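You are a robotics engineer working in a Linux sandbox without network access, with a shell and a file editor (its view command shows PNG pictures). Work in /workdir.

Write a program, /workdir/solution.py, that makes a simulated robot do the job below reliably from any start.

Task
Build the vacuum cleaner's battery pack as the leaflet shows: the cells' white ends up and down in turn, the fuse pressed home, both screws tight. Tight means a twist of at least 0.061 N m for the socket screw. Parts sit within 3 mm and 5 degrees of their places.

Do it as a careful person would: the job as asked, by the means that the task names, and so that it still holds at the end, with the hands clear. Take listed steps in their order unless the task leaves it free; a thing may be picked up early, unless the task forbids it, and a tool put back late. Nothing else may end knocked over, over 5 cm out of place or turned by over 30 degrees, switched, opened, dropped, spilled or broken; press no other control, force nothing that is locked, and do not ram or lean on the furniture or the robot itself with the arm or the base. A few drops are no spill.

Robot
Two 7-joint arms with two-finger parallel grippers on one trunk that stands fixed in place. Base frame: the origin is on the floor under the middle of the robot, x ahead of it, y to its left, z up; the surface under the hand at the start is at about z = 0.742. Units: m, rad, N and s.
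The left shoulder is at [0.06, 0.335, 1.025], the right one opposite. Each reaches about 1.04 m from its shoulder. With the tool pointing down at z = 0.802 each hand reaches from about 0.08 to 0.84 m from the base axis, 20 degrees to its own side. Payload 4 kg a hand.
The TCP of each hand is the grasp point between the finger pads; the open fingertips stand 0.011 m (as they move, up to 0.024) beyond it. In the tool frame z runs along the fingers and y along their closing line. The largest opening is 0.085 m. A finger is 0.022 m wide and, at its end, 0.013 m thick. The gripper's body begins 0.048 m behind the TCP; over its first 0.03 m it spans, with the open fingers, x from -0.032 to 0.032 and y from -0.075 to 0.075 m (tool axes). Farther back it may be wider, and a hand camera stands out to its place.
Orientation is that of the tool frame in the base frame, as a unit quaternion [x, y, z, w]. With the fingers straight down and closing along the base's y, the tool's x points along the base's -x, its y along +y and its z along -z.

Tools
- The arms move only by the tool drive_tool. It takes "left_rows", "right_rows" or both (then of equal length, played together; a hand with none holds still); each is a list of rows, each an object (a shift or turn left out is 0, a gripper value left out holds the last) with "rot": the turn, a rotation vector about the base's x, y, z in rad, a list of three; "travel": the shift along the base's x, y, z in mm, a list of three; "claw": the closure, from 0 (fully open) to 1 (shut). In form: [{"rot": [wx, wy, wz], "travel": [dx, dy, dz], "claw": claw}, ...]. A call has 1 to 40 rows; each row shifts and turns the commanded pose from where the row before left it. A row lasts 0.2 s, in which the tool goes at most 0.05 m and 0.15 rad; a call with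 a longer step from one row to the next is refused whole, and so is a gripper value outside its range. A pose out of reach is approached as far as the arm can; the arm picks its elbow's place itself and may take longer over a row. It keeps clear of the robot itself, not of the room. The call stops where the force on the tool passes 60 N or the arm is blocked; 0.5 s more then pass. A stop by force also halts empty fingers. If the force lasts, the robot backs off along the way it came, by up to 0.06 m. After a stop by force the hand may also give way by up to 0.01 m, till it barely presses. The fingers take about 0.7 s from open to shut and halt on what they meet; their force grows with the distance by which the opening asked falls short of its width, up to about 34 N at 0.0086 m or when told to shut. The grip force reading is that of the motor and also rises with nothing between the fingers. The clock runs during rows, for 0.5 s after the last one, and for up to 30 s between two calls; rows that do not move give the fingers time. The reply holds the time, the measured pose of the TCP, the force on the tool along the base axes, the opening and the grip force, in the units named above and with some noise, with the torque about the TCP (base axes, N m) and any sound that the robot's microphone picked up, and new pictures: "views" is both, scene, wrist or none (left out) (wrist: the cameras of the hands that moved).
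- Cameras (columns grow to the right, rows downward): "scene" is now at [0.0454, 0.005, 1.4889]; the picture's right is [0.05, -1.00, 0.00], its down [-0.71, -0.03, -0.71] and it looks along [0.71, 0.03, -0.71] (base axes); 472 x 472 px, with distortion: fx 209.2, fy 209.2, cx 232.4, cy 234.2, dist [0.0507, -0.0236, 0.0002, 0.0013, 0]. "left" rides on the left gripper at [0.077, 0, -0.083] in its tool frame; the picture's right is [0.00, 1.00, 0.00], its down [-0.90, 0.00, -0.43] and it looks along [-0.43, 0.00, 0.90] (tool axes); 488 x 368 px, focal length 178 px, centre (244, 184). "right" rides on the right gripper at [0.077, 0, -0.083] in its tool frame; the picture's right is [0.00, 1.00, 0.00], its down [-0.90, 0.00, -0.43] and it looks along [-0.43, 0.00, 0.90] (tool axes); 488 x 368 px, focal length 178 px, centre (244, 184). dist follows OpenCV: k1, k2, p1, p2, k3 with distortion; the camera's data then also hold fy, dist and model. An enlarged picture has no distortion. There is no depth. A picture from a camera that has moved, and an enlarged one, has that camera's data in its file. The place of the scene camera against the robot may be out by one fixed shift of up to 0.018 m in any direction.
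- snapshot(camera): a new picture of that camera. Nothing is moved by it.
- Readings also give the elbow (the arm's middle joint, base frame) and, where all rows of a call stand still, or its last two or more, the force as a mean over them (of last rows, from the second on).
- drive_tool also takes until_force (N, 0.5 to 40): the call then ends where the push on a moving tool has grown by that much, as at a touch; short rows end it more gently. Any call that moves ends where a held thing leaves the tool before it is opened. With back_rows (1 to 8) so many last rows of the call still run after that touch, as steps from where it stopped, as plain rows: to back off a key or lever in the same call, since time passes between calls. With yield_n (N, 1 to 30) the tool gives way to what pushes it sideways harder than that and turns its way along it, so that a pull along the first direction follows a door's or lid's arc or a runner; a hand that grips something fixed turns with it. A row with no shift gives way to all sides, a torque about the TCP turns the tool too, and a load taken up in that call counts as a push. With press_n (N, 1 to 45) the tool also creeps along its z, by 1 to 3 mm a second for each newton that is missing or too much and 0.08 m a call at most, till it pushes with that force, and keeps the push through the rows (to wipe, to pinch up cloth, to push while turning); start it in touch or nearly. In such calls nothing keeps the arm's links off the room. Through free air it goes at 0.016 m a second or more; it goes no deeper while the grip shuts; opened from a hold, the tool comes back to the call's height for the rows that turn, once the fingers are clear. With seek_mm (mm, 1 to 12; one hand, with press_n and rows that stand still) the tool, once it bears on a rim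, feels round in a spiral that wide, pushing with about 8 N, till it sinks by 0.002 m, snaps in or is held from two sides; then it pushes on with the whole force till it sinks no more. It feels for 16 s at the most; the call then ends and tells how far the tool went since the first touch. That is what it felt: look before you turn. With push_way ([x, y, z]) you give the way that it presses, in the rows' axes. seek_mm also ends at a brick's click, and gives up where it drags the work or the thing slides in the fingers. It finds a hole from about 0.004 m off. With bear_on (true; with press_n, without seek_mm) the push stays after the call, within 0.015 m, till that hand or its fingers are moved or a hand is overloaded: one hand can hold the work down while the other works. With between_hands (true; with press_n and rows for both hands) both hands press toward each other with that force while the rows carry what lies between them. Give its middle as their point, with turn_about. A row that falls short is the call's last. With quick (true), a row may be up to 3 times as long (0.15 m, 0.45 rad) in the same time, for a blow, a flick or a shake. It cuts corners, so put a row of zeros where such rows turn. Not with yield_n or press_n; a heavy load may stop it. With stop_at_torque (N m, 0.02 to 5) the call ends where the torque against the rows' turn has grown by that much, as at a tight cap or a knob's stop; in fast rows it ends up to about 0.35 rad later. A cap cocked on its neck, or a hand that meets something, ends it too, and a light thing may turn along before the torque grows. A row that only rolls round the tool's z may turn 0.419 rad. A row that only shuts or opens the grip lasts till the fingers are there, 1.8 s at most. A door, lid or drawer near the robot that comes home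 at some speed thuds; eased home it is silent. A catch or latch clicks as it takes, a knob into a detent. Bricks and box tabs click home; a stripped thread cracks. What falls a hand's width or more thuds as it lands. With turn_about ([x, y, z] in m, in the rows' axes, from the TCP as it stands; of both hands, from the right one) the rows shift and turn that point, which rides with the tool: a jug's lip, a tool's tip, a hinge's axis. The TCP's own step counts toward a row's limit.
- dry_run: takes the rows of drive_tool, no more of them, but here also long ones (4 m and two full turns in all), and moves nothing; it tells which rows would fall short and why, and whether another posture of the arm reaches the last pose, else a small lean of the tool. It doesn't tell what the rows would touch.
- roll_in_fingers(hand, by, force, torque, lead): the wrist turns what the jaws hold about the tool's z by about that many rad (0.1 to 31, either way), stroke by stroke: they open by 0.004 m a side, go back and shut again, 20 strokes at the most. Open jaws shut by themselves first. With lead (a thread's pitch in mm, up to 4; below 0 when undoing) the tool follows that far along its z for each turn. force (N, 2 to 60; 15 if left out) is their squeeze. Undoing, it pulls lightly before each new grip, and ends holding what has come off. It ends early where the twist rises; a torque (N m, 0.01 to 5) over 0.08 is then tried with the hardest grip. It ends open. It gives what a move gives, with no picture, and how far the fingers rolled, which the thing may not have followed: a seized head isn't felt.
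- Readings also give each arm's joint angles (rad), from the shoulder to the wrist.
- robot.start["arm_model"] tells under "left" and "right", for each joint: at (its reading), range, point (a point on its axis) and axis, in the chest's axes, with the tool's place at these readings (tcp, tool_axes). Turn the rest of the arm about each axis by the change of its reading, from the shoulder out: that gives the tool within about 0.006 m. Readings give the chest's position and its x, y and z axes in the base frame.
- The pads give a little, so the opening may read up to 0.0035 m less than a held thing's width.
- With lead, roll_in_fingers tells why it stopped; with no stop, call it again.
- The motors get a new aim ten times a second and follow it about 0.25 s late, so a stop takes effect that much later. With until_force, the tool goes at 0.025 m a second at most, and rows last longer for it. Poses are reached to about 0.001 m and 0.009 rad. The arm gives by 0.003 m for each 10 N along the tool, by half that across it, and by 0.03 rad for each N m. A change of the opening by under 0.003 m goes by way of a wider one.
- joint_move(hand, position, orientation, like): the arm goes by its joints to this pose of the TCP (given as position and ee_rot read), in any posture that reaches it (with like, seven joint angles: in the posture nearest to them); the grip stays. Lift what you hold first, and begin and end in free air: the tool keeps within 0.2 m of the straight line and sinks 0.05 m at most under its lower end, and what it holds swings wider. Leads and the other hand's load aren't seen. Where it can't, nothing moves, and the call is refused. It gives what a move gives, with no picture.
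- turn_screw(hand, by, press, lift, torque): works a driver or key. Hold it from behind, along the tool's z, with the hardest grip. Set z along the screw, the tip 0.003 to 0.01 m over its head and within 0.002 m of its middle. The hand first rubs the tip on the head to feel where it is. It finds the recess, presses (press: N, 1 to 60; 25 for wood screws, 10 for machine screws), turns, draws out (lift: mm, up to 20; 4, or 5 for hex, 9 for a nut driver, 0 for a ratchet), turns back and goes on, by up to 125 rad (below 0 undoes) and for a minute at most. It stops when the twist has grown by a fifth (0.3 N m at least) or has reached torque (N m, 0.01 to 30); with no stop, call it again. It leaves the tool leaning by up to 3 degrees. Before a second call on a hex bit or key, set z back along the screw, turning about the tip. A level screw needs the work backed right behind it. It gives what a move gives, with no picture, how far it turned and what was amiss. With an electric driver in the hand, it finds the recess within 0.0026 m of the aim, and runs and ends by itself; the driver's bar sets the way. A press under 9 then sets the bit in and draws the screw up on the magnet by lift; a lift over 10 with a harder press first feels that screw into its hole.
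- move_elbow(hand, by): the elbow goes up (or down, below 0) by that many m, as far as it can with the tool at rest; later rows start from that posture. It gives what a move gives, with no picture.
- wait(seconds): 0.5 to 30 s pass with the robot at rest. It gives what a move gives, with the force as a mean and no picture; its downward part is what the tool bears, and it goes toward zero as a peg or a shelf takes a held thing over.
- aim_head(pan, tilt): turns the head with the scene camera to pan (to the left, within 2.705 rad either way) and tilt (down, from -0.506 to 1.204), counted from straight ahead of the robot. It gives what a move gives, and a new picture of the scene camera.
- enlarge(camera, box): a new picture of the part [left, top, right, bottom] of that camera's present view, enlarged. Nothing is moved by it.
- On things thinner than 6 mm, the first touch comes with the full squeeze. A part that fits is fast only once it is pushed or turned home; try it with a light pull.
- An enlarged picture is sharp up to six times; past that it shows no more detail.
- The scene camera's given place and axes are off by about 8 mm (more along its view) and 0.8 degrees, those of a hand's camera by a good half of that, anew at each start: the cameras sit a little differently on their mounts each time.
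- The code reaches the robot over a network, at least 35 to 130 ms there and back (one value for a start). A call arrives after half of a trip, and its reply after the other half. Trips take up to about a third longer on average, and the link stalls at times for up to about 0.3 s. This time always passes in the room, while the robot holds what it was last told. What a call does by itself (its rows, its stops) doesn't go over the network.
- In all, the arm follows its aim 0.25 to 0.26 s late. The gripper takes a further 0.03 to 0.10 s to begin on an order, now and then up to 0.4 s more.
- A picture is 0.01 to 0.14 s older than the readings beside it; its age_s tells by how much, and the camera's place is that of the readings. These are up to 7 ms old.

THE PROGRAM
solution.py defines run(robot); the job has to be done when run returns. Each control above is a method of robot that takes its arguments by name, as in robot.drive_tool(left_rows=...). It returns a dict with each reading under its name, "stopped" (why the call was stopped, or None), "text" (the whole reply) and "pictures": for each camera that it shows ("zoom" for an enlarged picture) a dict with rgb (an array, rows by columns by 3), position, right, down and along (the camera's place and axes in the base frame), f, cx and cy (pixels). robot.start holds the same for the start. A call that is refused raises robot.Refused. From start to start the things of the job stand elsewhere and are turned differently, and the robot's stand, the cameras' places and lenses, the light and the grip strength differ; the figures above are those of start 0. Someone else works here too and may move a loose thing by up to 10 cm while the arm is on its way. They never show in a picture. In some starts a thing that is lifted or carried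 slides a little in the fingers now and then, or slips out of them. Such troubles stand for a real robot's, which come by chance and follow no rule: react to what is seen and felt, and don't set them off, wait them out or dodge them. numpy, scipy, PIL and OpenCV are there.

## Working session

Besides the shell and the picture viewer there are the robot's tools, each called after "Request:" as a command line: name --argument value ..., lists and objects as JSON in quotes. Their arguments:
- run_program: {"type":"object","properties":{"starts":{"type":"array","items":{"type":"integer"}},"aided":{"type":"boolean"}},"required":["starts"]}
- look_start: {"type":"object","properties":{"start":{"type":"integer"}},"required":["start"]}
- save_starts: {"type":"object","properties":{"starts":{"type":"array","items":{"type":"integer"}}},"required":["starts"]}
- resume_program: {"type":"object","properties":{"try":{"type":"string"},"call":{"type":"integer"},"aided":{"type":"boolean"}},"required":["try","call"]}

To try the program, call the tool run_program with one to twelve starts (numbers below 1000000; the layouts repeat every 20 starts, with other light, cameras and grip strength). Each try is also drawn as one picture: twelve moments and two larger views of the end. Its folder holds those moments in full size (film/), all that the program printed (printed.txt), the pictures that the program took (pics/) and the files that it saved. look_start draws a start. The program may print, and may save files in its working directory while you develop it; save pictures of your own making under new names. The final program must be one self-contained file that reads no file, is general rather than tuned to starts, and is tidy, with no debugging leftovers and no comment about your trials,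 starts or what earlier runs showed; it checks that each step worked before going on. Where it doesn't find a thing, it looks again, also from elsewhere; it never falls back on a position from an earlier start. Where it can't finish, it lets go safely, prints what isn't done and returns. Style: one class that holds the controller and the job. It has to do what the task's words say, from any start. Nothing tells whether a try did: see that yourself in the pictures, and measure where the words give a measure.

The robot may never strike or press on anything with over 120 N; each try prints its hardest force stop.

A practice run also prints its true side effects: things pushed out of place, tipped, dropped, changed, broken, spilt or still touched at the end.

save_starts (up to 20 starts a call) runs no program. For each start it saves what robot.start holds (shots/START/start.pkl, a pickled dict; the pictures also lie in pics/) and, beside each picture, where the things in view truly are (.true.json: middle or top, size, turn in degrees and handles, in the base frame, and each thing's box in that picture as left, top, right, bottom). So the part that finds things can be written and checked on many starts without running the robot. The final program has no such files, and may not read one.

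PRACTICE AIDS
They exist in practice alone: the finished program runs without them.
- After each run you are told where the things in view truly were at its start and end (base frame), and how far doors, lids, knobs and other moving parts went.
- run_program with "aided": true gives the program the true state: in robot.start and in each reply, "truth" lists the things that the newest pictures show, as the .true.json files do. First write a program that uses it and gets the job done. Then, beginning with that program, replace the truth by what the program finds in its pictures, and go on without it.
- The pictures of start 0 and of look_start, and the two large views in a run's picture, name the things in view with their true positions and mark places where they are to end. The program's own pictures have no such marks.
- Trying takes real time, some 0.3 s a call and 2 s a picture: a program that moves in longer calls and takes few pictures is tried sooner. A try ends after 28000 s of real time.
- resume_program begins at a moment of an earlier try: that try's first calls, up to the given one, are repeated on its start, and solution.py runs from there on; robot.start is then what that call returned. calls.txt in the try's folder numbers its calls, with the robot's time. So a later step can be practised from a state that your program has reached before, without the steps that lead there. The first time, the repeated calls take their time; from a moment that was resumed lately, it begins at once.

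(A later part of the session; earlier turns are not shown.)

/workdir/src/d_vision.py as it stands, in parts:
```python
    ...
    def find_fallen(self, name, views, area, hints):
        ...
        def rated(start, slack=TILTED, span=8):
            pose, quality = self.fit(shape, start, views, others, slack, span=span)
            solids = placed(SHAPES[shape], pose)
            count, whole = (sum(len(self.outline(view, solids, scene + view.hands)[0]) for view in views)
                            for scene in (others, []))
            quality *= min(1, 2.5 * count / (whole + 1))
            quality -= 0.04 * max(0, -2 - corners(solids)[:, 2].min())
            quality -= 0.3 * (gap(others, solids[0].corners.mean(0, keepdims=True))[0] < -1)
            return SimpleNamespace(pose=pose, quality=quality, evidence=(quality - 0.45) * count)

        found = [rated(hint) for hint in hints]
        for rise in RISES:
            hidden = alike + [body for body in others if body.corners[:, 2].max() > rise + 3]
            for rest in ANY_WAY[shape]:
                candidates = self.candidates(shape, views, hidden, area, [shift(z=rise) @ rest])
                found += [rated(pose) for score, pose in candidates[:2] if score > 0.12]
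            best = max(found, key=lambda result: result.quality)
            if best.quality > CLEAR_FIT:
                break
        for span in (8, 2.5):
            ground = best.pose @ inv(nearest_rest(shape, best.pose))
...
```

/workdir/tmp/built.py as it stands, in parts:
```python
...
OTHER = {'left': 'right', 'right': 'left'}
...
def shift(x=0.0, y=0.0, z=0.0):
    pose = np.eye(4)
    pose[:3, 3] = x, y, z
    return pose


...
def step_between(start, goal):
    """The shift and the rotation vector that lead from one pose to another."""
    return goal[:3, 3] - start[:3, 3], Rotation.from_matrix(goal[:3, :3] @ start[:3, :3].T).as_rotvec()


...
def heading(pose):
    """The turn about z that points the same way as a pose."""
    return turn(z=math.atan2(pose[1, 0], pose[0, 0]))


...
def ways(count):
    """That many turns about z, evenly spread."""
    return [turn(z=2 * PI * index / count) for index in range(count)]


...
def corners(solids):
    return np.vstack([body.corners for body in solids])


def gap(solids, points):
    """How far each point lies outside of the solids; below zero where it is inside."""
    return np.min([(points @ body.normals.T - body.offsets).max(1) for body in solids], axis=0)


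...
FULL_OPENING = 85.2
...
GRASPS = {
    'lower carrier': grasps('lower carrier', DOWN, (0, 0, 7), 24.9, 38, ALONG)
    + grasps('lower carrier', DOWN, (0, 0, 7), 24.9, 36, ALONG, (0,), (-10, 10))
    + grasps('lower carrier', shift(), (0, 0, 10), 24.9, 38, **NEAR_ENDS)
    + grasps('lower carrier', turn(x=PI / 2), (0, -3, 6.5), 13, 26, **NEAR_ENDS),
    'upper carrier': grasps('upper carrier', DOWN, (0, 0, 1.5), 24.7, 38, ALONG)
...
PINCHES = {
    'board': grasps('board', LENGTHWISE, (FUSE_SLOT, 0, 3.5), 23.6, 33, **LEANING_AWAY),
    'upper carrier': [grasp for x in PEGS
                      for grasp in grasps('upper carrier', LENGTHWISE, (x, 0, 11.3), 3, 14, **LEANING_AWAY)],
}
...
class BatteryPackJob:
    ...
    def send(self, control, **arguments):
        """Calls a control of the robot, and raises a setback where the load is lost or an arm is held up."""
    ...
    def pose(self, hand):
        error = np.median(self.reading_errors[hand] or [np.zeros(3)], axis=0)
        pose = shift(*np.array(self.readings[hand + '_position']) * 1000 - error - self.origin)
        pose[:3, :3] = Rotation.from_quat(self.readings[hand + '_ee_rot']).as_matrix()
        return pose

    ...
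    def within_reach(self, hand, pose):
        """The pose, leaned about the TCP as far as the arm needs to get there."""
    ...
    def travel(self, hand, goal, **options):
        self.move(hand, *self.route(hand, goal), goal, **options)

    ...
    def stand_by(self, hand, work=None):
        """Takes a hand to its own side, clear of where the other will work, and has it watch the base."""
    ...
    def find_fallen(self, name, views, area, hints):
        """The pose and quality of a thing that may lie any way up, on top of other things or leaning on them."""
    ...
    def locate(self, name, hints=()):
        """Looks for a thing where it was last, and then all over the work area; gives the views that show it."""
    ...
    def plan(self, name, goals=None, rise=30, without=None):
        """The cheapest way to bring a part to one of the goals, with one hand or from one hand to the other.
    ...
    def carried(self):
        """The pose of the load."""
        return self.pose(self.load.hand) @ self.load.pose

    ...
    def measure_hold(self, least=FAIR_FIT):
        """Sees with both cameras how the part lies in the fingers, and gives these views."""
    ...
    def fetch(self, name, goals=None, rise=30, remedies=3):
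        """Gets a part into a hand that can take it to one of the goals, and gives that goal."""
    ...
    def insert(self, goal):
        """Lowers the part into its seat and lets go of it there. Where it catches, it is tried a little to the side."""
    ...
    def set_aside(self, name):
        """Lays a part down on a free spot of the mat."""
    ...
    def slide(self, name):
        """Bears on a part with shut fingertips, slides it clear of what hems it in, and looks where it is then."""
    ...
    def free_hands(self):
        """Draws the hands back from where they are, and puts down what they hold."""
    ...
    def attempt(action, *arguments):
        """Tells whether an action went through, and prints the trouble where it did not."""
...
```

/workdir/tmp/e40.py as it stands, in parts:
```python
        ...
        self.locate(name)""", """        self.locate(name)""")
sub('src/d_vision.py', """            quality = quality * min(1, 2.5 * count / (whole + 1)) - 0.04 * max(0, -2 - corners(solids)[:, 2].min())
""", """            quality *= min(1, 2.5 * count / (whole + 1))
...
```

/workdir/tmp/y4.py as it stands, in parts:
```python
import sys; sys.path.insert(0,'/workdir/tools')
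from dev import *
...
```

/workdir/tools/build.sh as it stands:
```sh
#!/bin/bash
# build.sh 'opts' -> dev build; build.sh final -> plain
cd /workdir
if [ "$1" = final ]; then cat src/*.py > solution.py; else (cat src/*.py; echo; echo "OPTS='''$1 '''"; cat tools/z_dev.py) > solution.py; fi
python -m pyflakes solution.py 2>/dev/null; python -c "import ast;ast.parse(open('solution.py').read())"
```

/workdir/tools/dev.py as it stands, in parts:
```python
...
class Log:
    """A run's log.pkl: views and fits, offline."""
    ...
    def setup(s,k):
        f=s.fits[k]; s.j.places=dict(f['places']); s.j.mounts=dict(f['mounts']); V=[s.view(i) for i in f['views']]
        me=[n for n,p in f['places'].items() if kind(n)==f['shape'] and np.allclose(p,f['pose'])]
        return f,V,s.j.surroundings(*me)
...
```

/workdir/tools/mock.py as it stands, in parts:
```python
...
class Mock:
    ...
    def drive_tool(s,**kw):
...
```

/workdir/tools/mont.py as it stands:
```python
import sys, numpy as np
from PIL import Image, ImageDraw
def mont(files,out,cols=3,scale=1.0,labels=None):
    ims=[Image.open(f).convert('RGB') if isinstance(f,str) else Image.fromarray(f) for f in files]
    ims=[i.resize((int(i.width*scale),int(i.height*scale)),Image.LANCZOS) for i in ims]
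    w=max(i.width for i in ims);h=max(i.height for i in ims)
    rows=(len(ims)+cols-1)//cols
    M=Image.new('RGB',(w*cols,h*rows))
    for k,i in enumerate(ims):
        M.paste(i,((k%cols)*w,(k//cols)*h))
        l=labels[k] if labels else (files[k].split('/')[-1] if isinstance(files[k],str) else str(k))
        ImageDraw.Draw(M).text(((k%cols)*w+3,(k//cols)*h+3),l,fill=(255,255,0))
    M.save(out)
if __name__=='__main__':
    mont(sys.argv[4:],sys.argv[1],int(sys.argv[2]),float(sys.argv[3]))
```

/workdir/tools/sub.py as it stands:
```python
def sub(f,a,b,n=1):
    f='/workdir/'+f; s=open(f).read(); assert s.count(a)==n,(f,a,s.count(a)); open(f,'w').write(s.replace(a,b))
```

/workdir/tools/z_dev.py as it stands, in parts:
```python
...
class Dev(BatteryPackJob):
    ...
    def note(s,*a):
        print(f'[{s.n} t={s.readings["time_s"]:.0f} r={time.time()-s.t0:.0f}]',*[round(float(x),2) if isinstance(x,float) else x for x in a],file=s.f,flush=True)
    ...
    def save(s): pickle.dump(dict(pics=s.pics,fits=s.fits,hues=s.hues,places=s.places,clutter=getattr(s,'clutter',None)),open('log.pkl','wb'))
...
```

```bash
cd /workdir; cat > tmp/e41.py <<'EOF'
import sys; sys.path.insert(0,'/workdir/tools')
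from sub import sub
sub('src/d_vision.py', """            quality -= 0.3 * (gap(others, solids[0].corners.mean(0, keepdims=True))[0] < -1)
""", """            middles = np.array([body.corners.mean(0) for body in solids])
            quality -= 0.3 * any(gap([body], middles).min() < 0 for body in alike)
""")
sub('src/d_vision.py', "body.corners[:, 2].max() > rise + 3]", "body.corners[:, 2].max() > rise + 1]")
EOF
python tmp/e41.py; (cd tmp; timeout 500 python x3.py 039_start117:11,13,19 2>&1 | tail); grep -n "fallen" runs/039_start117/log.txt | head -30
```

```text
039_start117 11 screw 1 q 0.85->0.81 err [0.05 0.61 0.75] foot -0.0/-3 top 9.3/10 tilt 82.5/82 13
039_start117 13 screw 1 q 0.85->0.85 err [1.65 1.15 5.37] foot -2.1/-3 top 17.7/10 tilt 136.8/82 13
039_start117 19 screw 1 q 0.87->0.81 err [-0.85  0.5  -0.9 ] foot -3.0/-3 top 5.8/10 tilt 95.2/83 12
52:[134 t=342 r=662]   fallen 11 screw 1 q=0.85 [566.5  -5.    0.6] [-9.9 -0.   1.4] err [143.9 -61.3  -0.9] foot 1.2 tilt 81.7/82 14s
64:[157 t=435 r=795]   fallen 13 screw 1 q=0.85 [430.7  63.2  16.1] [ 1.6  6.7 -7.3] err [1.7 1.2 5.4] foot 0.9 tilt 136.8/82 21s
76:[175 t=507 r=908]   fallen 15 screw 1 q=0.80 [426.8  66.6   2.2] [-10.   -0.3  -0.6] err [-1.1  0.8 -1.5] foot 0.6 tilt 93.7/83 22s
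84:[195 t=572 r=1001]   fallen 17 screw 1 q=0.81 [427.4  66.9   2.4] [-9.9  0.   1.3] err [-0.9  0.8  0.7] foot 4.0 tilt 82.5/83 19s
95:[215 t=644 r=1088]   fallen 19 screw 1 q=0.87 [301.5 -17.9   3. ] [-1.3 -0.8  9.9] err [-1.2 -0.9  3.4] foot 2.6 tilt 8.9/0 9s
107:[239 t=723 r=1193]   fallen 21 screw 1 q=0.95 [301.4 -14.8   3.1] [-9.7 -2.5  0.4] err [-0.5  0.4  0.5] foot 2.5 tilt 87.7/82 17s
119:[261 t=801 r=1295]   fallen 23 screw 1 q=0.83 [291.1 -37.3  21.1] [  0.  -0. -10.] err [-0.9  0.7  0.5] foot 0.0 tilt 180.0/180 14s
138:[309 t=893 r=1409]   fallen 33 screw 1 q=0.79 [431.   69.7   2.4] [-9.9  0.   1.3] err [-0.5  0.5  0.7] foot 3.0 tilt 82.5/83 14s
149:[331 t=955 r=1487]   fallen 35 screw 1 q=0.79 [435.5  74.6   2.1] [-10.   -0.1  -0.7] err [-1.   1.3 -1.6] foot 0.4 tilt 94.0/83 12s
161:[353 t=1019 r=1577]   fallen 37 screw 1 q=0.83 [442.7  81.5   2.4] [-9.9 -0.   1.3] err [-0.5  0.5  0.7] foot 3.0 tilt 82.5/82 20s
173:[374 t=1081 r=1662]   fallen 39 screw 1 q=0.91 [445.4  87.5   1.1] [-9.8 -2.   0.4] err [-0.7  0.1 -1.5] foot 0.4 tilt 87.8/82 15s
182:[400 t=1137 r=1741]   fallen 42 screw 1 q=0.86 [444.9  87.1   1. ] [-9.5 -3.   0.8] err [-1.2 -0.5 -1.2] foot 1.0 tilt 85.5/82 22s
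193:[419 t=1196 r=1829]   fallen 44 screw 1 q=0.87 [452.4 103.7   0.9] [-10.    0.4   0. ] err [ 0.   1.4 -2.1] foot -0.3 tilt 89.9/82 24s
205:[440 t=1272 r=1925]   fallen 46 screw 1 q=0.79 [488.5 147.5   2.3] [-9.9  0.   1.3] err [-0.6  0.2  0.7] foot 4.0 tilt 82.5/83 12s
232:[507 t=1403 r=2105]   fallen 59 driver q=0.87 [576.4 -50.5  11.6] [-10.   0.   0.] err [-0.8  0.1 -0.4] foot 5.0 tilt 90.0/90 24s
246:[561 t=1532 r=2293]   fallen 65 driver q=0.81 [385.2 -94.1  11.6] [-10.  -0.  -0.] err [-0.3  0.2 -0.4] foot 5.0 tilt 90.0/90 62s
```

```bash
cd /workdir; cat > exp/pinch.py <<'EOF'
for name,tilt in j.opts['todo']:
    if time.time()-j.t0>j.opts['limit']: break
    for g in GRASPS[name]: g.cost+=1000
    old=[g.cost for g in PINCHES[name]]
    for g in PINCHES[name]:
        if abs(math.degrees(math.acos(min(1,-g.pose[2,2])))-tilt)>2: g.cost+=500
    j.note('PINCH',name,tilt)
    try:
        goal=j.fetch(name,remedies=0); L=j.load
        j.travel(L.hand,j.within_reach(L.hand,shift(z=130)@j.carried()@inv(L.pose)))
        a=L.pose.copy()
        try: j.measure_hold()
        except Setback as e: j.note('hold',e)
        L.pose=a
        j.set_aside(name); a=j.places[name]; j.locate(name); j.note('RESULT',name,tilt,*step_between(a,j.places[name]))
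    except Exception as e:
        j.note('SETBACK',e); traceback.print_exc(file=j.f); j.attempt(j.recover)
    for g in GRASPS[name]: g.cost-=1000
    for g,c in zip(PINCHES[name],old): g.cost=c
    j.save()
EOF
rm -f tmp/lock*; tools/build.sh "script='/workdir/exp/pinch.py'
limit=650
variants=[dict(todo=[('board',0),('board',10),('board',20),('board',30)]),dict(todo=[('upper carrier',0),('upper carrier',10),('upper carrier',20),('upper carrier',30)])]"
```

```text
(no output)
```

Request:
run_program --starts '[101,118]' --aided true

```text
start 101: the program ran to its end; ended at 433 s after 131 calls; force stops 0; side effects: none; picture: runs/040_start101/film.png
truly, at the start (base frame, m): lower cell carrier middle [0.646, 0.372, 0.748], turned -33.0 degrees; pack cell middle [0.49, -0.138, 0.755], turned -81.0 degrees; pack cell middle [0.495, -0.17, 0.755], turned -81.0 degrees; pack cell middle [0.5, -0.203, 0.755], turned -81.0 degrees; pack cell middle [0.505, -0.235, 0.755], turned -81.0 degrees; pack cell middle [0.51, -0.268, 0.755], turned -81.0 degrees; pack cell middle [0.516, -0.301, 0.755], turned -81.0 degrees; upper cell carrier middle [0.46, 0.29, 0.75], turned 94.0 degrees; protection board middle [0.639, 0.174, 0.747], turned 84.0 degrees; pack hood middle [0.723, 0.201, 0.787], turned 78.0 degrees; pack fuse middle [0.63, -0.052, 0.744], turned -121.0 degrees; hex screwdriver middle [0.67, -0.263, 0.823], turned -78.0 degrees; new cell tray middle [0.503, -0.219, 0.747], turned -81.0 degrees; pack base middle [0.545, 0.012, 0.79], turned -90.0 degrees; board rest middle [0.6, 0.245, 0.748], turned -90.0 degrees; screw block middle [0.655, -0.145, 0.748], turned -90.0 degrees
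truly, at the end (base frame, m): lower cell carrier middle [0.646, 0.372, 0.748], turned -33.0 degrees; pack cell middle [0.49, -0.138, 0.755], turned -81.0 degrees; pack cell middle [0.495, -0.17, 0.755], turned -81.0 degrees; pack cell middle [0.5, -0.203, 0.755], turned -81.0 degrees; pack cell middle [0.505, -0.235, 0.755], turned -81.0 degrees; pack cell middle [0.51, -0.268, 0.755], turned -81.0 degrees; pack cell middle [0.516, -0.301, 0.755], turned -81.0 degrees; upper cell carrier middle [0.497, 0.284, 0.75], turned -180.0 degrees; protection board middle [0.639, 0.174, 0.747], turned 84.0 degrees; pack hood middle [0.723, 0.201, 0.787], turned 78.0 degrees; pack fuse middle [0.63, -0.052, 0.744], turned -121.0 degrees; board rest middle [0.6, 0.245, 0.748], turned -90.0 degrees; hex screwdriver middle [0.67, -0.263, 0.823], turned -78.0 degrees; screwdriver stand middle [0.671, -0.265, 0.765], turned -78.0 degrees; new cell tray middle [0.503, -0.219, 0.747], turned -81.0 degrees; pack base middle [0.545, 0.012, 0.79], turned -90.0 degrees
calls 131 pictures 37 sim 432.5 real 832

start 118: the program ran to its end; ended at 352 s after 117 calls; force stops 0; side effects: none; picture: runs/040_start118/film.png
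truly, at the start (base frame, m): lower cell carrier middle [0.549, 0.329, 0.748], turned -103.0 degrees; pack cell middle [0.391, -0.082, 0.755], turned -87.0 degrees; pack cell middle [0.393, -0.115, 0.755], turned -87.0 degrees; pack cell middle [0.395, -0.148, 0.755], turned -87.0 degrees; pack cell middle [0.396, -0.181, 0.755], turned -87.0 degrees; pack cell middle [0.398, -0.214, 0.755], turned -87.0 degrees; pack cell middle [0.4, -0.247, 0.755], turned -87.0 degrees; upper cell carrier middle [0.374, 0.257, 0.75], turned -121.0 degrees; protection board middle [0.57, 0.205, 0.747], turned 122.0 degrees; pack hood middle [0.649, 0.382, 0.787], turned -66.0 degrees; pack fuse middle [0.384, 0.028, 0.744], turned 82.0 degrees; socket screw middle [0.331, 0.073, 0.752], turned -152.0 degrees; socket screw middle [0.538, -0.208, 0.752], turned 137.0 degrees; hex screwdriver middle [0.607, -0.199, 0.823], turned -87.0 degrees; new cell tray middle [0.396, -0.164, 0.747], turned -87.0 degrees; board rest middle [0.5, 0.295, 0.748], turned -90.0 degrees
truly, at the end (base frame, m): lower cell carrier middle [0.549, 0.329, 0.748], turned -103.0 degrees; pack cell middle [0.391, -0.082, 0.755], turned -87.0 degrees; pack cell middle [0.393, -0.115, 0.755], turned -87.0 degrees; pack cell middle [0.395, -0.148, 0.755], turned -87.0 degrees; pack cell middle [0.396, -0.181, 0.755], turned -87.0 degrees; pack cell middle [0.398, -0.214, 0.755], turned -87.0 degrees; pack cell middle [0.4, -0.247, 0.755], turned -87.0 degrees; upper cell carrier middle [0.374, 0.257, 0.75], turned -121.0 degrees; protection board middle [0.638, 0.141, 0.747], turned 135.0 degrees; pack hood middle [0.649, 0.382, 0.787], turned -66.0 degrees; pack fuse middle [0.384, 0.028, 0.744], turned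 82.0 degrees; socket screw middle [0.331, 0.073, 0.752], turned -152.0 degrees; socket screw middle [0.538, -0.208, 0.752], turned 137.0 degrees; fuse block middle [0.565, 0.095, 0.747], turned -90.0 degrees; hex screwdriver middle [0.607, -0.199, 0.823], turned -87.0 degrees; leaflet middle [0.835, 0.083, 0.875], turned -95.0 degrees
calls 117 pictures 32 sim 351.6 real 702
```

```bash
cd /workdir; for r in 040_start101 040_start118; do grep -v "  find" runs/$r/log.txt | cut -c1-200 | tail -n +2 | grep -v "recognise\|find_base"; echo; done
```

```text
[0 t=0 r=0] STEP survey work area
[45 t=154 r=261] PINCH upper carrier 0
[45 t=154 r=263]   plan upper carrier 24.68 left 147 left 147 ()
[49 t=192 r=291]   fit 5 pick upper carrier q=0.09 d [-4.4 -5.7  0. ] [-0.   0.  -1.4] err [30.5 45.1  0.5] foot -0.0 tilt 0.0/0
[49 t=192 r=291] SETBACK the upper carrier is not where it was
Traceback (most recent call last):
  File "<string>", line 9, in <module>
  File "solution.py", line 1264, in fetch
    self.pick(name, plan.pick)
    ~~~~~~~~~^^^^^^^^^^^^^^^^^
  File "solution.py", line 1186, in pick
    raise Setback(f'the {name} is not where it was')
RuntimeError: the upper carrier is not where it was
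[49 t=192 r=291] RECOVER ('upper carrier', 'left', 147)
[65 t=233 r=441]   fallen 7 upper carrier q=0.82 [424.7 239.5   0. ] [ 0.  0. 10.] err [-0.3  0.5  0.5] foot -0.0 tilt 0.0/0 102s
[65 t=233 r=441] PINCH upper carrier 10
[65 t=233 r=445]   plan upper carrier 27.08 left 179 left 179 ()
[69 t=272 r=472]   fit 8 pick upper carrier q=0.80 d [ 0.1 -0.3 -0. ] [-0. -0.  0.] err [-0.3  0.2  0.5] foot -0.0 tilt 0.0/0
[77 t=280 r=479]   grip upper carrier left 179 2.8 [0.2, -0.6, -0.3]
[82 t=284 r=487]   fit 9 measure_hold upper carrier q=0.73 d [ 0.5  0.1 -0.4] [-0.3  0.6 -0.1] err [ 0.2 -0.1  0.4] foot 0.4 tilt 0.7/0
[82 t=284 r=487]   fit 10 measure_hold upper carrier q=0.73 d [ 0.4  0.1 -6.4] [-0.3  0.6 -0. ] err [ 0.2 -0.1  0.4] foot 0.4 tilt 0.7/0
[82 t=284 r=487]   fit 11 measure_hold upper carrier q=0.73 d [0.6 0.1 5.6] [-0.3  0.6 -0.1] err [ 0.2 -0.1  0.4] foot 0.4 tilt 0.7/0
[82 t=284 r=488]   fit 12 measure_hold upper carrier q=0.73 d [-4.5  0.1 -0.3] [-0.3  0.5 -0.1] err [ 0.2 -0.1  0.4] foot 0.4 tilt 0.7/0
[82 t=284 r=488]   fit 13 measure_hold upper carrier q=0.73 d [ 5.5  0.1 -0.4] [-0.3  0.6 -0. ] err [ 0.2 -0.1  0.4] foot 0.4 tilt 0.7/0
[82 t=284 r=488]   fit 14 measure_hold upper carrier q=0.47 d [-5.1  0.4 -4.6] [-2.8  3.8 -1.3] err [-6.7 -1.6 -9. ] foot -12.2 tilt 4.6/0
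[82 t=284 r=488]   fit 15 measure_hold upper carrier q=0.23 d [ 1.   0.3 -4.2] [-1.9  4.3 -0.1] err [ -0.1  -1.3 -15.7] foot -18.2 tilt 4.8/0
[82 t=284 r=488] ASIDE upper carrier
[82 t=284 r=491]   plan upper carrier 13.62 left 179 left 179 ()
[84 t=296 r=501]   feel set_aside True [ 0.7  0.1 11.9] [0.0, -0.1, -0.2]
[98 t=336 r=636]   fallen 17 upper carrier q=0.79 [495.8 285.9   0. ] [ 0.  0. 10.] err [-0.2 -0.1  0.5] foot -0.0 tilt 0.0/0 91s
[98 t=336 r=636] RESULT upper carrier 10 [0.8 0.8 0. ] [-0.  0. -0.]
[98 t=336 r=636] PINCH upper carrier 20
[98 t=336 r=639]   plan upper carrier 32.55 left 225 left 225 ()
[102 t=372 r=664]   fit 18 pick upper carrier q=0.88 d [-0.2 -0.3 -0. ] [ 0.   0.  -0.5] err [-0.4 -0.3  0.5] foot -0.1 tilt 0.0/0
[110 t=380 r=671]   grip upper carrier left 225 2.8 [0.7, -0.1, 0.6]
[115 t=384 r=679]   fit 19 measure_hold upper carrier q=0.87 d [-0.  0. -1.] [-0.   0.9 -0.4] err [0.2 0.2 0.7] foot -0.2 tilt 1.0/0
[115 t=384 r=679] ASIDE upper carrier
[115 t=384 r=681]   plan upper carrier 16.13 left 225 left 225 ()
[117 t=393 r=691]   feel set_aside True [ 1.6 -1.7 11.6] [0.8, 0.2, 0.5]
[131 t=432 r=832]   fallen 21 upper carrier q=0.77 [496.9 283.7   0. ] [-0. -0. 10.] err [-0.1 -0.3  0.5] foot -0.0 tilt 0.0/0 93s
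[131 t=432 r=832] RESULT upper carrier 20 [ 1.9 -1.4  0. ] [ 0. -0.  0.]
[131 t=432 r=832] END

[0 t=0 r=0] STEP survey work area
[45 t=152 r=268]   fallen 5 board q=0.80 [569.9 204.5  -0. ] [ 0. -0. 10.] err [-0.1 -0.5 -0.2] foot -0.1 tilt 0.0/0 83s
[45 t=152 r=341] PINCH board 0
[45 t=152 r=342]   plan board 11.83 left 57 left 57 ()
[49 t=189 r=366]   fit 6 pick board q=0.91 d [-0.2 -0.  -0. ] [-0. -0.  0.] err [-0.3 -0.5 -0.2] foot -0.1 tilt 0.0/0
[60 t=201 r=376]   grip board left 57 24.1 [-0.4, 0.7, 0.2]
[65 t=205 r=383]   fit 7 measure_hold board q=0.89 d [ 0.4  0.1 -0.7] [-0.1  0.6 -0.3] err [-0.2 -0.9  0.2] foot 0.2 tilt 0.4/0
[65 t=205 r=383] ASIDE board
[65 t=205 r=384]   plan board 5.46 left 57 left 57 ()
[67 t=213 r=391]   feel set_aside True [ 0.1  2.5 11.4] [0.0, 0.4, 0.0]
[81 t=253 r=526]   fallen 9 board q=0.80 [634.6 142.6   0. ] [ 0. -0. 10.] err [-0.4 -0.4 -0.2] foot -0.0 tilt 0.0/0 83s
[81 t=253 r=526] RESULT board 0 [-0.5  2.9  0. ] [0. 0. 0.]
[81 t=253 r=526] PINCH board 10
[81 t=253 r=527]   plan board 15.34 left 89 left 89 ()
[85 t=291 r=549]   fit 10 pick board q=0.98 d [-0.3  0.1 -0. ] [-0. -0.  0.] err [-0.7 -0.2 -0.2] foot -0.0 tilt 0.0/0
[96 t=301 r=555]   grip board left 89 24.2 [0.0, -0.6, -0.2]
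[101 t=305 r=562]   fit 11 measure_hold board q=0.93 d [-0.1  0.1 -0.6] [0.  0.3 0.2] err [ 0.4 -1.2 -0. ] foot -0.1 tilt 0.5/0
[101 t=305 r=562] ASIDE board
[101 t=305 r=563]   plan board 7.67 left 89 left 89 ()
[103 t=312 r=570]   feel set_aside True [ 2.3  0.8 11.2] [0.6, 0.8, 0.9]
[117 t=352 r=702]   fallen 13 board q=0.81 [637.5 140.6  -0. ] [ 0. -0. 10.] err [-0.4 -0.4 -0.2] foot -0.0 tilt 0.0/0 82s
[117 t=352 r=702] RESULT board 10 [ 2.4  0.9 -0. ] [ 0.  0. -0.]
[117 t=352 r=702] END
```

```bash
cd /workdir; ps aux --sort=-%cpu | head -5 | cut -c1-160; uptime; grep -h "fallen" runs/03[3-6]*/log.txt | awk '{print $5,$6,$NF}' | head -30; cat > exp/near2.py <<'EOF'
for k in range(3):
    if j.attempt(j.install,'hood'): break
    j.attempt(j.recover)
for name,dx in j.opts['todo']:
    if time.time()-j.t0>j.opts['limit']: break
    try:
        j.failures.clear()
        j.fetch(name,remedies=0); L=j.load
        over=shift(*j.places['base'][:2,3],0)@heading(j.places['base'])@(ways(2)[int((heading(j.carried())@inv(heading(j.places['base'])))[0,0]<0)])
        j.stand_by(OTHER[L.hand]); j.travel(L.hand,j.within_reach(L.hand,shift(dx,j.rng.uniform(-15,15),75)@over@inv(L.pose)))
        j.note('DROP',name,j.carried()[:3,3]-j.places['base'][:3,3])
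        j.readings.update(j.robot.drive_tool(**{L.hand+'_rows':[{'claw':max(0,1-(L.grasp.width+7)/FULL_OPENING)}]})); j.send('wait',seconds=2)
    except Exception as e: j.note('SETBACK',e)
    for k in range(3):
        try:
            j.free_hands(); j.locate(name); j.note('LIES',j.places[name][:3,3]-j.places['base'][:3,3],j.places[name][:3,0]*10,j.places[name][2,:3]*10)
            if j.plan(name).cost>70: j.slide(name)
            j.set_aside(name); j.note('RESULT',name,'ok',k); break
        except Exception as e: j.note('SETBACK',e)
    j.save()
EOF
python - <<'EOF'
import sys; sys.path.insert(0,'/workdir/tools')
from dev import *
G=Log('040_start118'); j=G.j
import cProfile,pstats
k=[i for i,f in enumerate(G.fits) if f['who']=='fallen'][-1]
f,V,O=G.setup(k)
p=cProfile.Profile(); p.enable(); P,q=j.find_fallen(f['name'],V,f['area'],f['hints']); p.disable(); print(q)
pstats.Stats(p).sort_stats('cumtime').print_stats(14)
EOF
```

```text
USER       PID %CPU %MEM    VSZ   RSS TTY      STAT START   TIME COMMAND
root         1  0.2  0.2  62552 11612 ?        S<Ll Dec21   0:45 /process_api --firecracker-init --addr 0.0.0.0:2024 --max-ws-buffer-size 32768 --block-local-co
root      3440  0.2  0.0      0     0 ?        I    02:36   0:03 [kdamond.0]
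root        41  0.0  0.0      0     0 ?        SN   Dec21   0:04 [khugepaged]
 02:59:07 up  4:53,  0 users,  load average: 0.48, 0.92, 1.00
4 hood 99s
6 board 75s
5 board 72s
5 board 225s
5 board 82s
5 board 237s
122 fuse 17s
5 board 230s
4 hood 79s
137 driver 25s
142 driver 32s
4 hood 71s
6 hood 79s
11 lower 47s
14 lower 24s
5 board 89s
97 screw 13s
5 board 67s
5 board 87s
0.8059531318039659
         2449845 function calls (2446765 primitive calls) in 83.498 seconds

   Ordered by: cumulative time
   List reduced from 190 to 14 due to restriction <14>

   ncalls  tottime  percall  cumtime  percall filename:lineno(function)
        1    0.003    0.003   83.498   83.498 /workdir/tmp/built.py:882(find_fallen)
       20    1.215    0.061   62.915    3.146 /workdir/tmp/built.py:828(candidates)
     6272    0.231    0.000   60.473    0.010 /workdir/tmp/built.py:851(mean_under)
     6272   59.353    0.009   59.353    0.009 {filter2D}
       55    0.004    0.000   20.571    0.374 /workdir/tmp/built.py:887(rated)
     1980    0.547    0.000   13.900    0.007 /workdir/tmp/built.py:719(outline)
     3980    5.903    0.001   12.131    0.003 /workdir/tmp/built.py:174(cast)
       55    0.323    0.006   11.653    0.212 /workdir/tmp/built.py:763(fit)
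15182/12102    0.236    0.000    9.431    0.001 {built-in method builtins.sum}
      550    0.006    0.000    8.881    0.016 /workdir/tmp/built.py:890(<genexpr>)
   261056    7.227    0.000    7.227    0.000 {method 'reduce' of 'numpy.ufunc' objects}
     1540    1.815    0.001    4.820    0.003 /workdir/tmp/built.py:739(edges)
   101214    0.082    0.000    3.236    0.000 {method 'max' of 'numpy.ndarray' objects}
```

```bash
cd /workdir; rm -f tmp/lock*; tools/build.sh "script='/workdir/exp/near2.py'
limit=900
variants=[dict(todo=[('board',40),('board',-42),('board',48)]),dict(todo=[('upper carrier',41),('upper carrier',-43),('upper carrier',50)])]"
```

```text
(no output)
```

Request:
run_program --starts '[105,108]' --aided true

```text
start 105: the program ran to its end; ended at 539 s after 235 calls; force stops 0; side effects: none; picture: runs/041_start105/film.png
truly, at the start (base frame, m): lower cell carrier middle [0.311, 0.131, 0.748], turned -114.0 degrees; pack cell middle [0.358, -0.192, 0.755], turned -93.0 degrees; pack cell middle [0.357, -0.225, 0.755], turned -93.0 degrees; pack cell middle [0.355, -0.258, 0.755], turned -93.0 degrees; pack cell middle [0.354, -0.291, 0.755], turned -93.0 degrees; pack cell middle [0.352, -0.324, 0.755], turned -93.0 degrees; pack cell middle [0.351, -0.357, 0.755], turned -93.0 degrees; upper cell carrier middle [0.341, 0.288, 0.75], turned -46.0 degrees; protection board middle [0.404, 0.184, 0.747], turned 164.0 degrees; pack hood middle [0.525, 0.222, 0.787], turned 96.0 degrees; pack fuse middle [0.458, 0.107, 0.744], turned -99.0 degrees; socket screw middle [0.497, -0.247, 0.752], turned 12.0 degrees; hex screwdriver middle [0.558, -0.253, 0.823], turned -99.0 degrees; fuse block middle [0.515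, 0.045, 0.747], turned -90.0 degrees; rubber contact sheet middle [0.55, -0.54, 0.755], turned -90.0 degrees; board rest middle [0.45, 0.245, 0.748], turned -90.0 degrees
truly, at the end (base frame, m): lower cell carrier middle [0.311, 0.131, 0.748], turned -114.0 degrees; pack cell middle [0.358, -0.192, 0.755], turned -93.0 degrees; pack cell middle [0.357, -0.225, 0.755], turned -93.0 degrees; pack cell middle [0.355, -0.258, 0.755], turned -93.0 degrees; pack cell middle [0.354, -0.291, 0.755], turned -93.0 degrees; pack cell middle [0.352, -0.324, 0.755], turned -93.0 degrees; pack cell middle [0.351, -0.357, 0.755], turned -93.0 degrees; upper cell carrier middle [0.341, 0.288, 0.75], turned -46.0 degrees; protection board middle [0.615, 0.239, 0.747], turned 179.0 degrees; pack hood middle [0.396, 0.004, 0.797], turned 90.0 degrees; pack fuse middle [0.458, 0.107, 0.744], turned -99.0 degrees; socket screw middle [0.497, -0.247, 0.752], turned 12.0 degrees; board rest middle [0.45, 0.245, 0.748], turned -90.0 degrees; fuse block middle [0.515, 0.045, 0.747], turned -90.0 degrees; hex screwdriver middle [0.558, -0.253, 0.823], turned -99.0 degrees; leaflet middle [0.739, -0.053, 0.875], turned -86.0 degrees
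calls 232 pictures 41 sim 538.8 real 805

start 108: the program ran to its end; ended at 664 s after 272 calls; force stops 0; side effects: none; picture: runs/041_start108/film.png
truly, at the start (base frame, m): lower cell carrier middle [0.393, 0.296, 0.748], turned -91.0 degrees; pack cell middle [0.479, -0.151, 0.755], turned -90.0 degrees; pack cell middle [0.479, -0.184, 0.755], turned -90.0 degrees; pack cell middle [0.479, -0.217, 0.755], turned -90.0 degrees; pack cell middle [0.479, -0.25, 0.755], turned -90.0 degrees; pack cell middle [0.479, -0.283, 0.755], turned -90.0 degrees; pack cell middle [0.479, -0.316, 0.755], turned -90.0 degrees; upper cell carrier middle [0.402, 0.028, 0.75], turned -116.0 degrees; protection board middle [0.501, 0.288, 0.747], turned 96.0 degrees; pack hood middle [0.643, 0.309, 0.787], turned -81.0 degrees; pack fuse middle [0.676, 0.189, 0.744], turned 62.0 degrees; socket screw middle [0.392, -0.083, 0.752], turned 54.0 degrees; socket screw middle [0.432, -0.076, 0.752], turned 46.0 degrees; board rest middle [0.55, 0.295, 0.748], turned -90.0 degrees; hex screwdriver middle [0.682, -0.105, 0.823], turned -77.0 degrees; new cell tray middle [0.479, -0.234, 0.747], turned -90.0 degrees
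truly, at the end (base frame, m): lower cell carrier middle [0.393, 0.296, 0.748], turned -91.0 degrees; pack cell middle [0.479, -0.151, 0.755], turned -90.0 degrees; pack cell middle [0.479, -0.184, 0.755], turned -90.0 degrees; pack cell middle [0.479, -0.217, 0.755], turned -90.0 degrees; pack cell middle [0.479, -0.25, 0.755], turned -90.0 degrees; pack cell middle [0.479, -0.283, 0.755], turned -90.0 degrees; pack cell middle [0.479, -0.316, 0.755], turned -90.0 degrees; upper cell carrier middle [0.701, 0.32, 0.75], turned 0.0 degrees; protection board middle [0.501, 0.288, 0.747], turned 96.0 degrees; pack hood middle [0.495, 0.055, 0.797], turned -90.0 degrees; pack fuse middle [0.676, 0.189, 0.744], turned 62.0 degrees; socket screw middle [0.392, -0.083, 0.752], turned 54.0 degrees; socket screw middle [0.432, -0.076, 0.752], turned 46.0 degrees; board rest middle [0.55, 0.295, 0.748], turned -90.0 degrees; fuse block middle [0.615, 0.095, 0.747], turned -90.0 degrees; hex screwdriver middle [0.682, -0.105, 0.823], turned -77.0 degrees
calls 269 pictures 51 sim 663.5 real 870
```

```bash
cd /workdir; for r in 041_start105 041_start108; do grep -v "  find\|measure_hold" runs/$r/log.txt | cut -c1-190 | tail -n +2 | grep -v "recognise\|find_base"; echo; done
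```

```text
[0 t=0 r=0] STEP survey work area
[45 t=151 r=289]   fallen 5 board q=0.85 [404.1 183.2   0. ] [ 0. -0. 10.] err [ 0.1 -0.8 -0.2] foot -0.0 tilt 0.0/0 98s
[45 t=151 r=369] STEP install hood
[45 t=151 r=370]   plan hood -0.38 left 1 left 1 ()
[48 t=183 r=390]   fit 6 pick hood q=0.91 d [-0.3  0.   0. ] [-0.  -0.   0.1] err [ 0.1 -0.2 -0.5] foot -0.1 tilt 0.1/0
[57 t=193 r=399]   grip hood left 1 40.0 [-0.8, -0.5, -0.6]
[70 t=210 r=425]   feel insert True [ 0.9 -0.7  2.8] [0.6, 0.8, 0.2]
[71 t=211 r=429]   over -0.28 [-2.1, 2.6, 7.7]
[76 t=219 r=443]   feel press True [-1.1 -0.2 10.8] [-0.4, 0.6, 2.5]
[78 t=221 r=448]   press 0.58
[82 t=224 r=452]   fit 8 check_pack hood q=0.89 d [ 0.7 -0.7 -0. ] [0.1 0.2 0.2] err [ 0.3 -0.  -0.4] foot -0.1 tilt 0.2/0
[82 t=224 r=454]   plan board 129.15 left 57 left 57 ()
[86 t=233 r=462]   fit 9 pick board q=0.90 d [-0.   0.4  0. ] [0.  0.  0.1] err [ 0.1 -0.4 -0.2] foot -0.0 tilt 0.0/0
[95 t=241 r=469]   grip board left 57 24.0 [-0.2, -0.1, 0.2]
[97 t=246 r=477] DROP board [39.9  1.3 70. ]
[98 t=249 r=480]   EXC wait <module> the board has slipped out of the left hand
[98 t=249 r=480] SETBACK the board has slipped out of the left hand
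[114 t=293 r=534] LIES [36.8 -2.9 -0.1] [-0.2 10.   0. ] [ 0.   0.1 10. ]
[114 t=293 r=535]   plan board 35.66 left 65 left 65 ()
[114 t=293 r=535] ASIDE board
[114 t=293 r=537]   plan board 35.66 left 65 left 65 ()
[118 t=305 r=547]   fit 11 pick board q=0.76 d [-0.5  0.3  0. ] [ 0.  -0.   0.1] err [-0.1  0.1 -0.1] foot 0.0 tilt 0.3/0
[127 t=313 r=553]   grip board left 65 24.2 [0.4, 0.8, 0.4]
[130 t=324 r=566]   feel set_aside True [ 1.6 -0.7 12.3] [0.3, -0.3, 0.8]
[132 t=326 r=568] RESULT board ok 0
[132 t=326 r=569]   plan board 1.02 left 0 left 0 ()
[136 t=336 r=577]   fit 12 pick board q=0.83 d [ 1.  -0.2  0. ] [-0.   0.  -0.5] err [ 0.6  0.5 -0.2] foot -0.0 tilt 0.0/0
[144 t=344 r=584]   grip board left 0 12.1 [-0.1, -0.3, 0.1]
[147 t=350 r=592] DROP board [-38.4  -1.8  76.7]
[148 t=353 r=600]   EXC wait <module> the board has slipped out of the left hand
[148 t=353 r=600] SETBACK the board has slipped out of the left hand
[164 t=402 r=661] LIES [-38.1   0.3   0.1] [  0.2 -10.   -0.1] [-0.1 -0.  10. ]
[164 t=402 r=663]   plan board 28.72 left 64 left 64 ()
[164 t=402 r=663] ASIDE board
[164 t=402 r=665]   plan board 28.72 left 64 left 64 ()
[168 t=414 r=674]   fit 14 pick board q=0.82 d [0.4 0.4 0. ] [ 0.   0.  -0.4] err [ 1.  -0.7  0.1] foot -0.0 tilt 0.3/0
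[175 t=420 r=679]   grip board left 64 24.1 [-0.3, 0.3, -0.2]
[178 t=429 r=688]   feel set_aside True [ 0.5  0.  12.4] [0.3, 0.2, 0.4]
[180 t=431 r=689] RESULT board ok 0
[180 t=431 r=690]   plan board 1.77 left 1 left 1 ()
[184 t=441 r=699]   fit 15 pick board q=0.95 d [ 0.6 -0.5 -0. ] [ 0.  -0.   0.7] err [ 0.2  0.2 -0.2] foot -0.1 tilt 0.0/0
[194 t=450 r=707]   grip board left 1 12.0 [0.2, 0.6, 0.7]
[197 t=457 r=715] DROP board [47.1  3.9 75.1]
[198 t=460 r=719]   EXC wait <module> the board has slipped out of the left hand
[198 t=460 r=719] SETBACK the board has slipped out of the left hand
[214 t=507 r=776] LIES [45.8  0.4 -0. ] [ 0.5 10.  -0. ] [-0.   0.1 10. ]
[214 t=507 r=777]   plan board 21.33 left 75 left 75 ()
[214 t=507 r=777] ASIDE board
[214 t=507 r=778]   plan board 21.33 left 75 left 75 ()
[218 t=519 r=785]   fit 17 pick board q=0.96 d [-0.2  0.4 -0. ] [-0.  -0.   0.1] err [ 0.2  0.4 -0.1] foot -0.0 tilt 0.4/0
[227 t=527 r=792]   grip board left 75 24.0 [-0.3, 0.0, 0.1]
[230 t=537 r=803]   feel set_aside True [-0.4  0.  12. ] [-0.2, -0.6, 0.0]
[232 t=539 r=805] RESULT board ok 0
[232 t=539 r=805] END

[0 t=0 r=0] STEP survey work area
[45 t=152 r=277] STEP install hood
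[45 t=152 r=277]   plan hood -0.45 left 1 left 1 ()
[48 t=185 r=301]   fit 5 pick hood q=0.97 d [ 0.1 -0.3  0. ] [0. 0. 0.] err [-0.3 -0.7 -0.5] foot -0.0 tilt 0.1/0
[56 t=195 r=310]   grip hood left 1 40.1 [-0.2, 0.2, -0.7]
[69 t=213 r=338]   feel insert False [ 0.5 -0.6  3.2] [-2.0, 1.5, 3.6]
[70 t=214 r=343]   over 0.22 [-2.7, 1.6, 7.7]
[75 t=222 r=356]   feel press True [ 0.   1.4 10.9] [-0.4, 0.4, 0.8]
[77 t=224 r=363]   press 0.64
[81 t=226 r=368]   fit 7 check_pack hood q=0.88 d [ 0.3 -1.1  0.4] [0.  0.2 0.4] err [-0.7 -0.4 -0. ] foot 0.3 tilt 0.3/0
[81 t=226 r=371]   plan upper carrier 9.66 left 8 left 8 ()
[86 t=237 r=379]   fit 8 pick upper carrier q=0.95 d [-0.1  0.1 -0. ] [ 0.  -0.  -0.1] err [-0.4 -0.1  0.5] foot -0.0 tilt 0.0/0
[91 t=243 r=385]   grip upper carrier left 8 24.8 [0.2, -1.2, -0.3]
[94 t=249 r=393] DROP upper carrier [42.   3.6 76.1]
[95 t=252 r=402]   EXC wait <module> the upper carrier has slipped out of the left hand
[95 t=252 r=402] SETBACK the upper carrier has slipped out of the left hand
[111 t=297 r=458] LIES [46.8 10.2 -0.1] [-1.2 -9.9  0. ] [ 0. -0. 10.]
[111 t=297 r=461]   plan upper carrier 38.25 left 148 left 148 ()
[111 t=297 r=461] ASIDE upper carrier
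[111 t=297 r=463]   plan upper carrier 38.25 left 148 left 148 ()
[115 t=311 r=476]   fit 10 pick upper carrier q=0.85 d [-0.1  0.4 -0. ] [ 0. -0.  0.] err [-0.4 -0.7  0.5] foot -0.1 tilt 0.0/0
[120 t=316 r=481]   grip upper carrier left 148 1.2 [-0.3, -0.6, 3.4]
[121 t=320 r=484]   EXC drive_tool drive the upper carrier has slipped out of the left hand
[121 t=320 r=484] SETBACK the upper carrier has slipped out of the left hand
[137 t=363 r=533] LIES [47.3 12.2  0.3] [-1.3 -9.9 -0.1] [-0.1 -0.  10. ]
[137 t=363 r=536]   plan upper carrier 32.26 left 148 left 148 ()
[137 t=363 r=536] ASIDE upper carrier
[137 t=363 r=539]   plan upper carrier 32.26 left 148 left 148 ()
[141 t=378 r=552]   fit 12 pick upper carrier q=0.87 d [ 0.1  0.4 -0. ] [ 0.  -0.  -0.2] err [-0.6 -0.6  0.8] foot -0.0 tilt 0.3/0
[150 t=387 r=559]   grip upper carrier left 148 0.7 [0.0, -0.3, 2.6]
[150 t=387 r=559] SETBACK the left hand closed on 1 mm, which is not the upper carrier
[166 t=430 r=612] LIES [47.5 12.4  0.3] [-1.3 -9.9 -0. ] [-0. -0. 10.]
[166 t=430 r=617]   plan upper carrier 32.26 left 148 left 148 ()
[166 t=430 r=617] ASIDE upper carrier
[166 t=430 r=622]   plan upper carrier 32.26 left 148 left 148 ()
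[170 t=449 r=636]   fit 14 pick upper carrier q=0.85 d [-0.1  0.2 -0. ] [ 0.  -0.  -0.2] err [-0.7 -0.8  0.8] foot -0.0 tilt 0.3/0
[177 t=456 r=642]   grip upper carrier left 148 0.9 [-0.3, 0.4, 2.3]
[177 t=456 r=642] SETBACK the left hand closed on 1 mm, which is not the upper carrier
[177 t=456 r=647]   plan upper carrier 32.26 left 148 left 148 ()
[181 t=467 r=660]   fit 15 pick upper carrier q=0.16 d [0.  2.2 0. ] [-0.   0.  -0.1] err [-37.7 -50.6   0.8] foot -0.0 tilt 0.3/0
[181 t=467 r=660] SETBACK the upper carrier is not where it was
[197 t=510 r=713] LIES [85.5 64.3 -0. ] [-1.3 -9.9  0. ] [ 0. -0. 10.]
[197 t=510 r=716]   plan upper carrier 7.96 left 60 left 60 ()
[197 t=510 r=716] ASIDE upper carrier
[197 t=510 r=720]   plan upper carrier 7.96 left 60 left 60 ()
[201 t=524 r=730]   fit 17 pick upper carrier q=0.98 d [-0.2  0.1  0. ] [-0.   0.   0.1] err [ 0.3 -0.8  0.5] foot -0.0 tilt 0.0/0
[212 t=534 r=739]   grip upper carrier left 60 24.8 [0.1, 0.2, 0.0]
[215 t=543 r=752]   feel set_aside True [-1.3 -0.1 12.5] [-0.2, 1.1, 0.2]
[217 t=545 r=753] RESULT upper carrier ok 0
[217 t=545 r=757]   plan upper carrier 0.68 left 0 left 0 ()
[221 t=556 r=765]   fit 18 pick upper carrier q=0.89 d [-1.1 -0.5  0. ] [0.  0.  0.1] err [-0.1 -0.8  0.5] foot -0.0 tilt 0.0/0
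[232 t=566 r=774]   grip upper carrier left 0 24.8 [1.1, -0.2, -0.4]
[235 t=573 r=780] DROP upper carrier [53.4 -7.6 73.6]
[236 t=577 r=782]   EXC wait <module> the upper carrier has slipped out of the left hand
[236 t=577 r=782] SETBACK the upper carrier has slipped out of the left hand
[252 t=626 r=835] LIES [53.9 -8.5  0.1] [  0.1 -10.    0. ] [ 0.  0. 10.]
[252 t=626 r=839]   plan upper carrier 28.66 left 162 left 162 ()
[252 t=626 r=839] ASIDE upper carrier
[252 t=626 r=843]   plan upper carrier 28.66 left 162 left 162 ()
[256 t=644 r=853]   fit 20 pick upper carrier q=0.87 d [-0.1  0.3 -0. ] [ 0.  -0.   0.1] err [-0.3 -0.4  0.6] foot 0.0 tilt 0.1/0
[264 t=652 r=859]   grip upper carrier left 162 2.8 [-0.2, -1.0, -0.3]
[267 t=661 r=868]   feel set_aside True [ 0.7 -0.5 12. ] [0.1, 0.1, -0.1]
[269 t=664 r=870] RESULT upper carrier ok 0
[269 t=664 r=870] END
```

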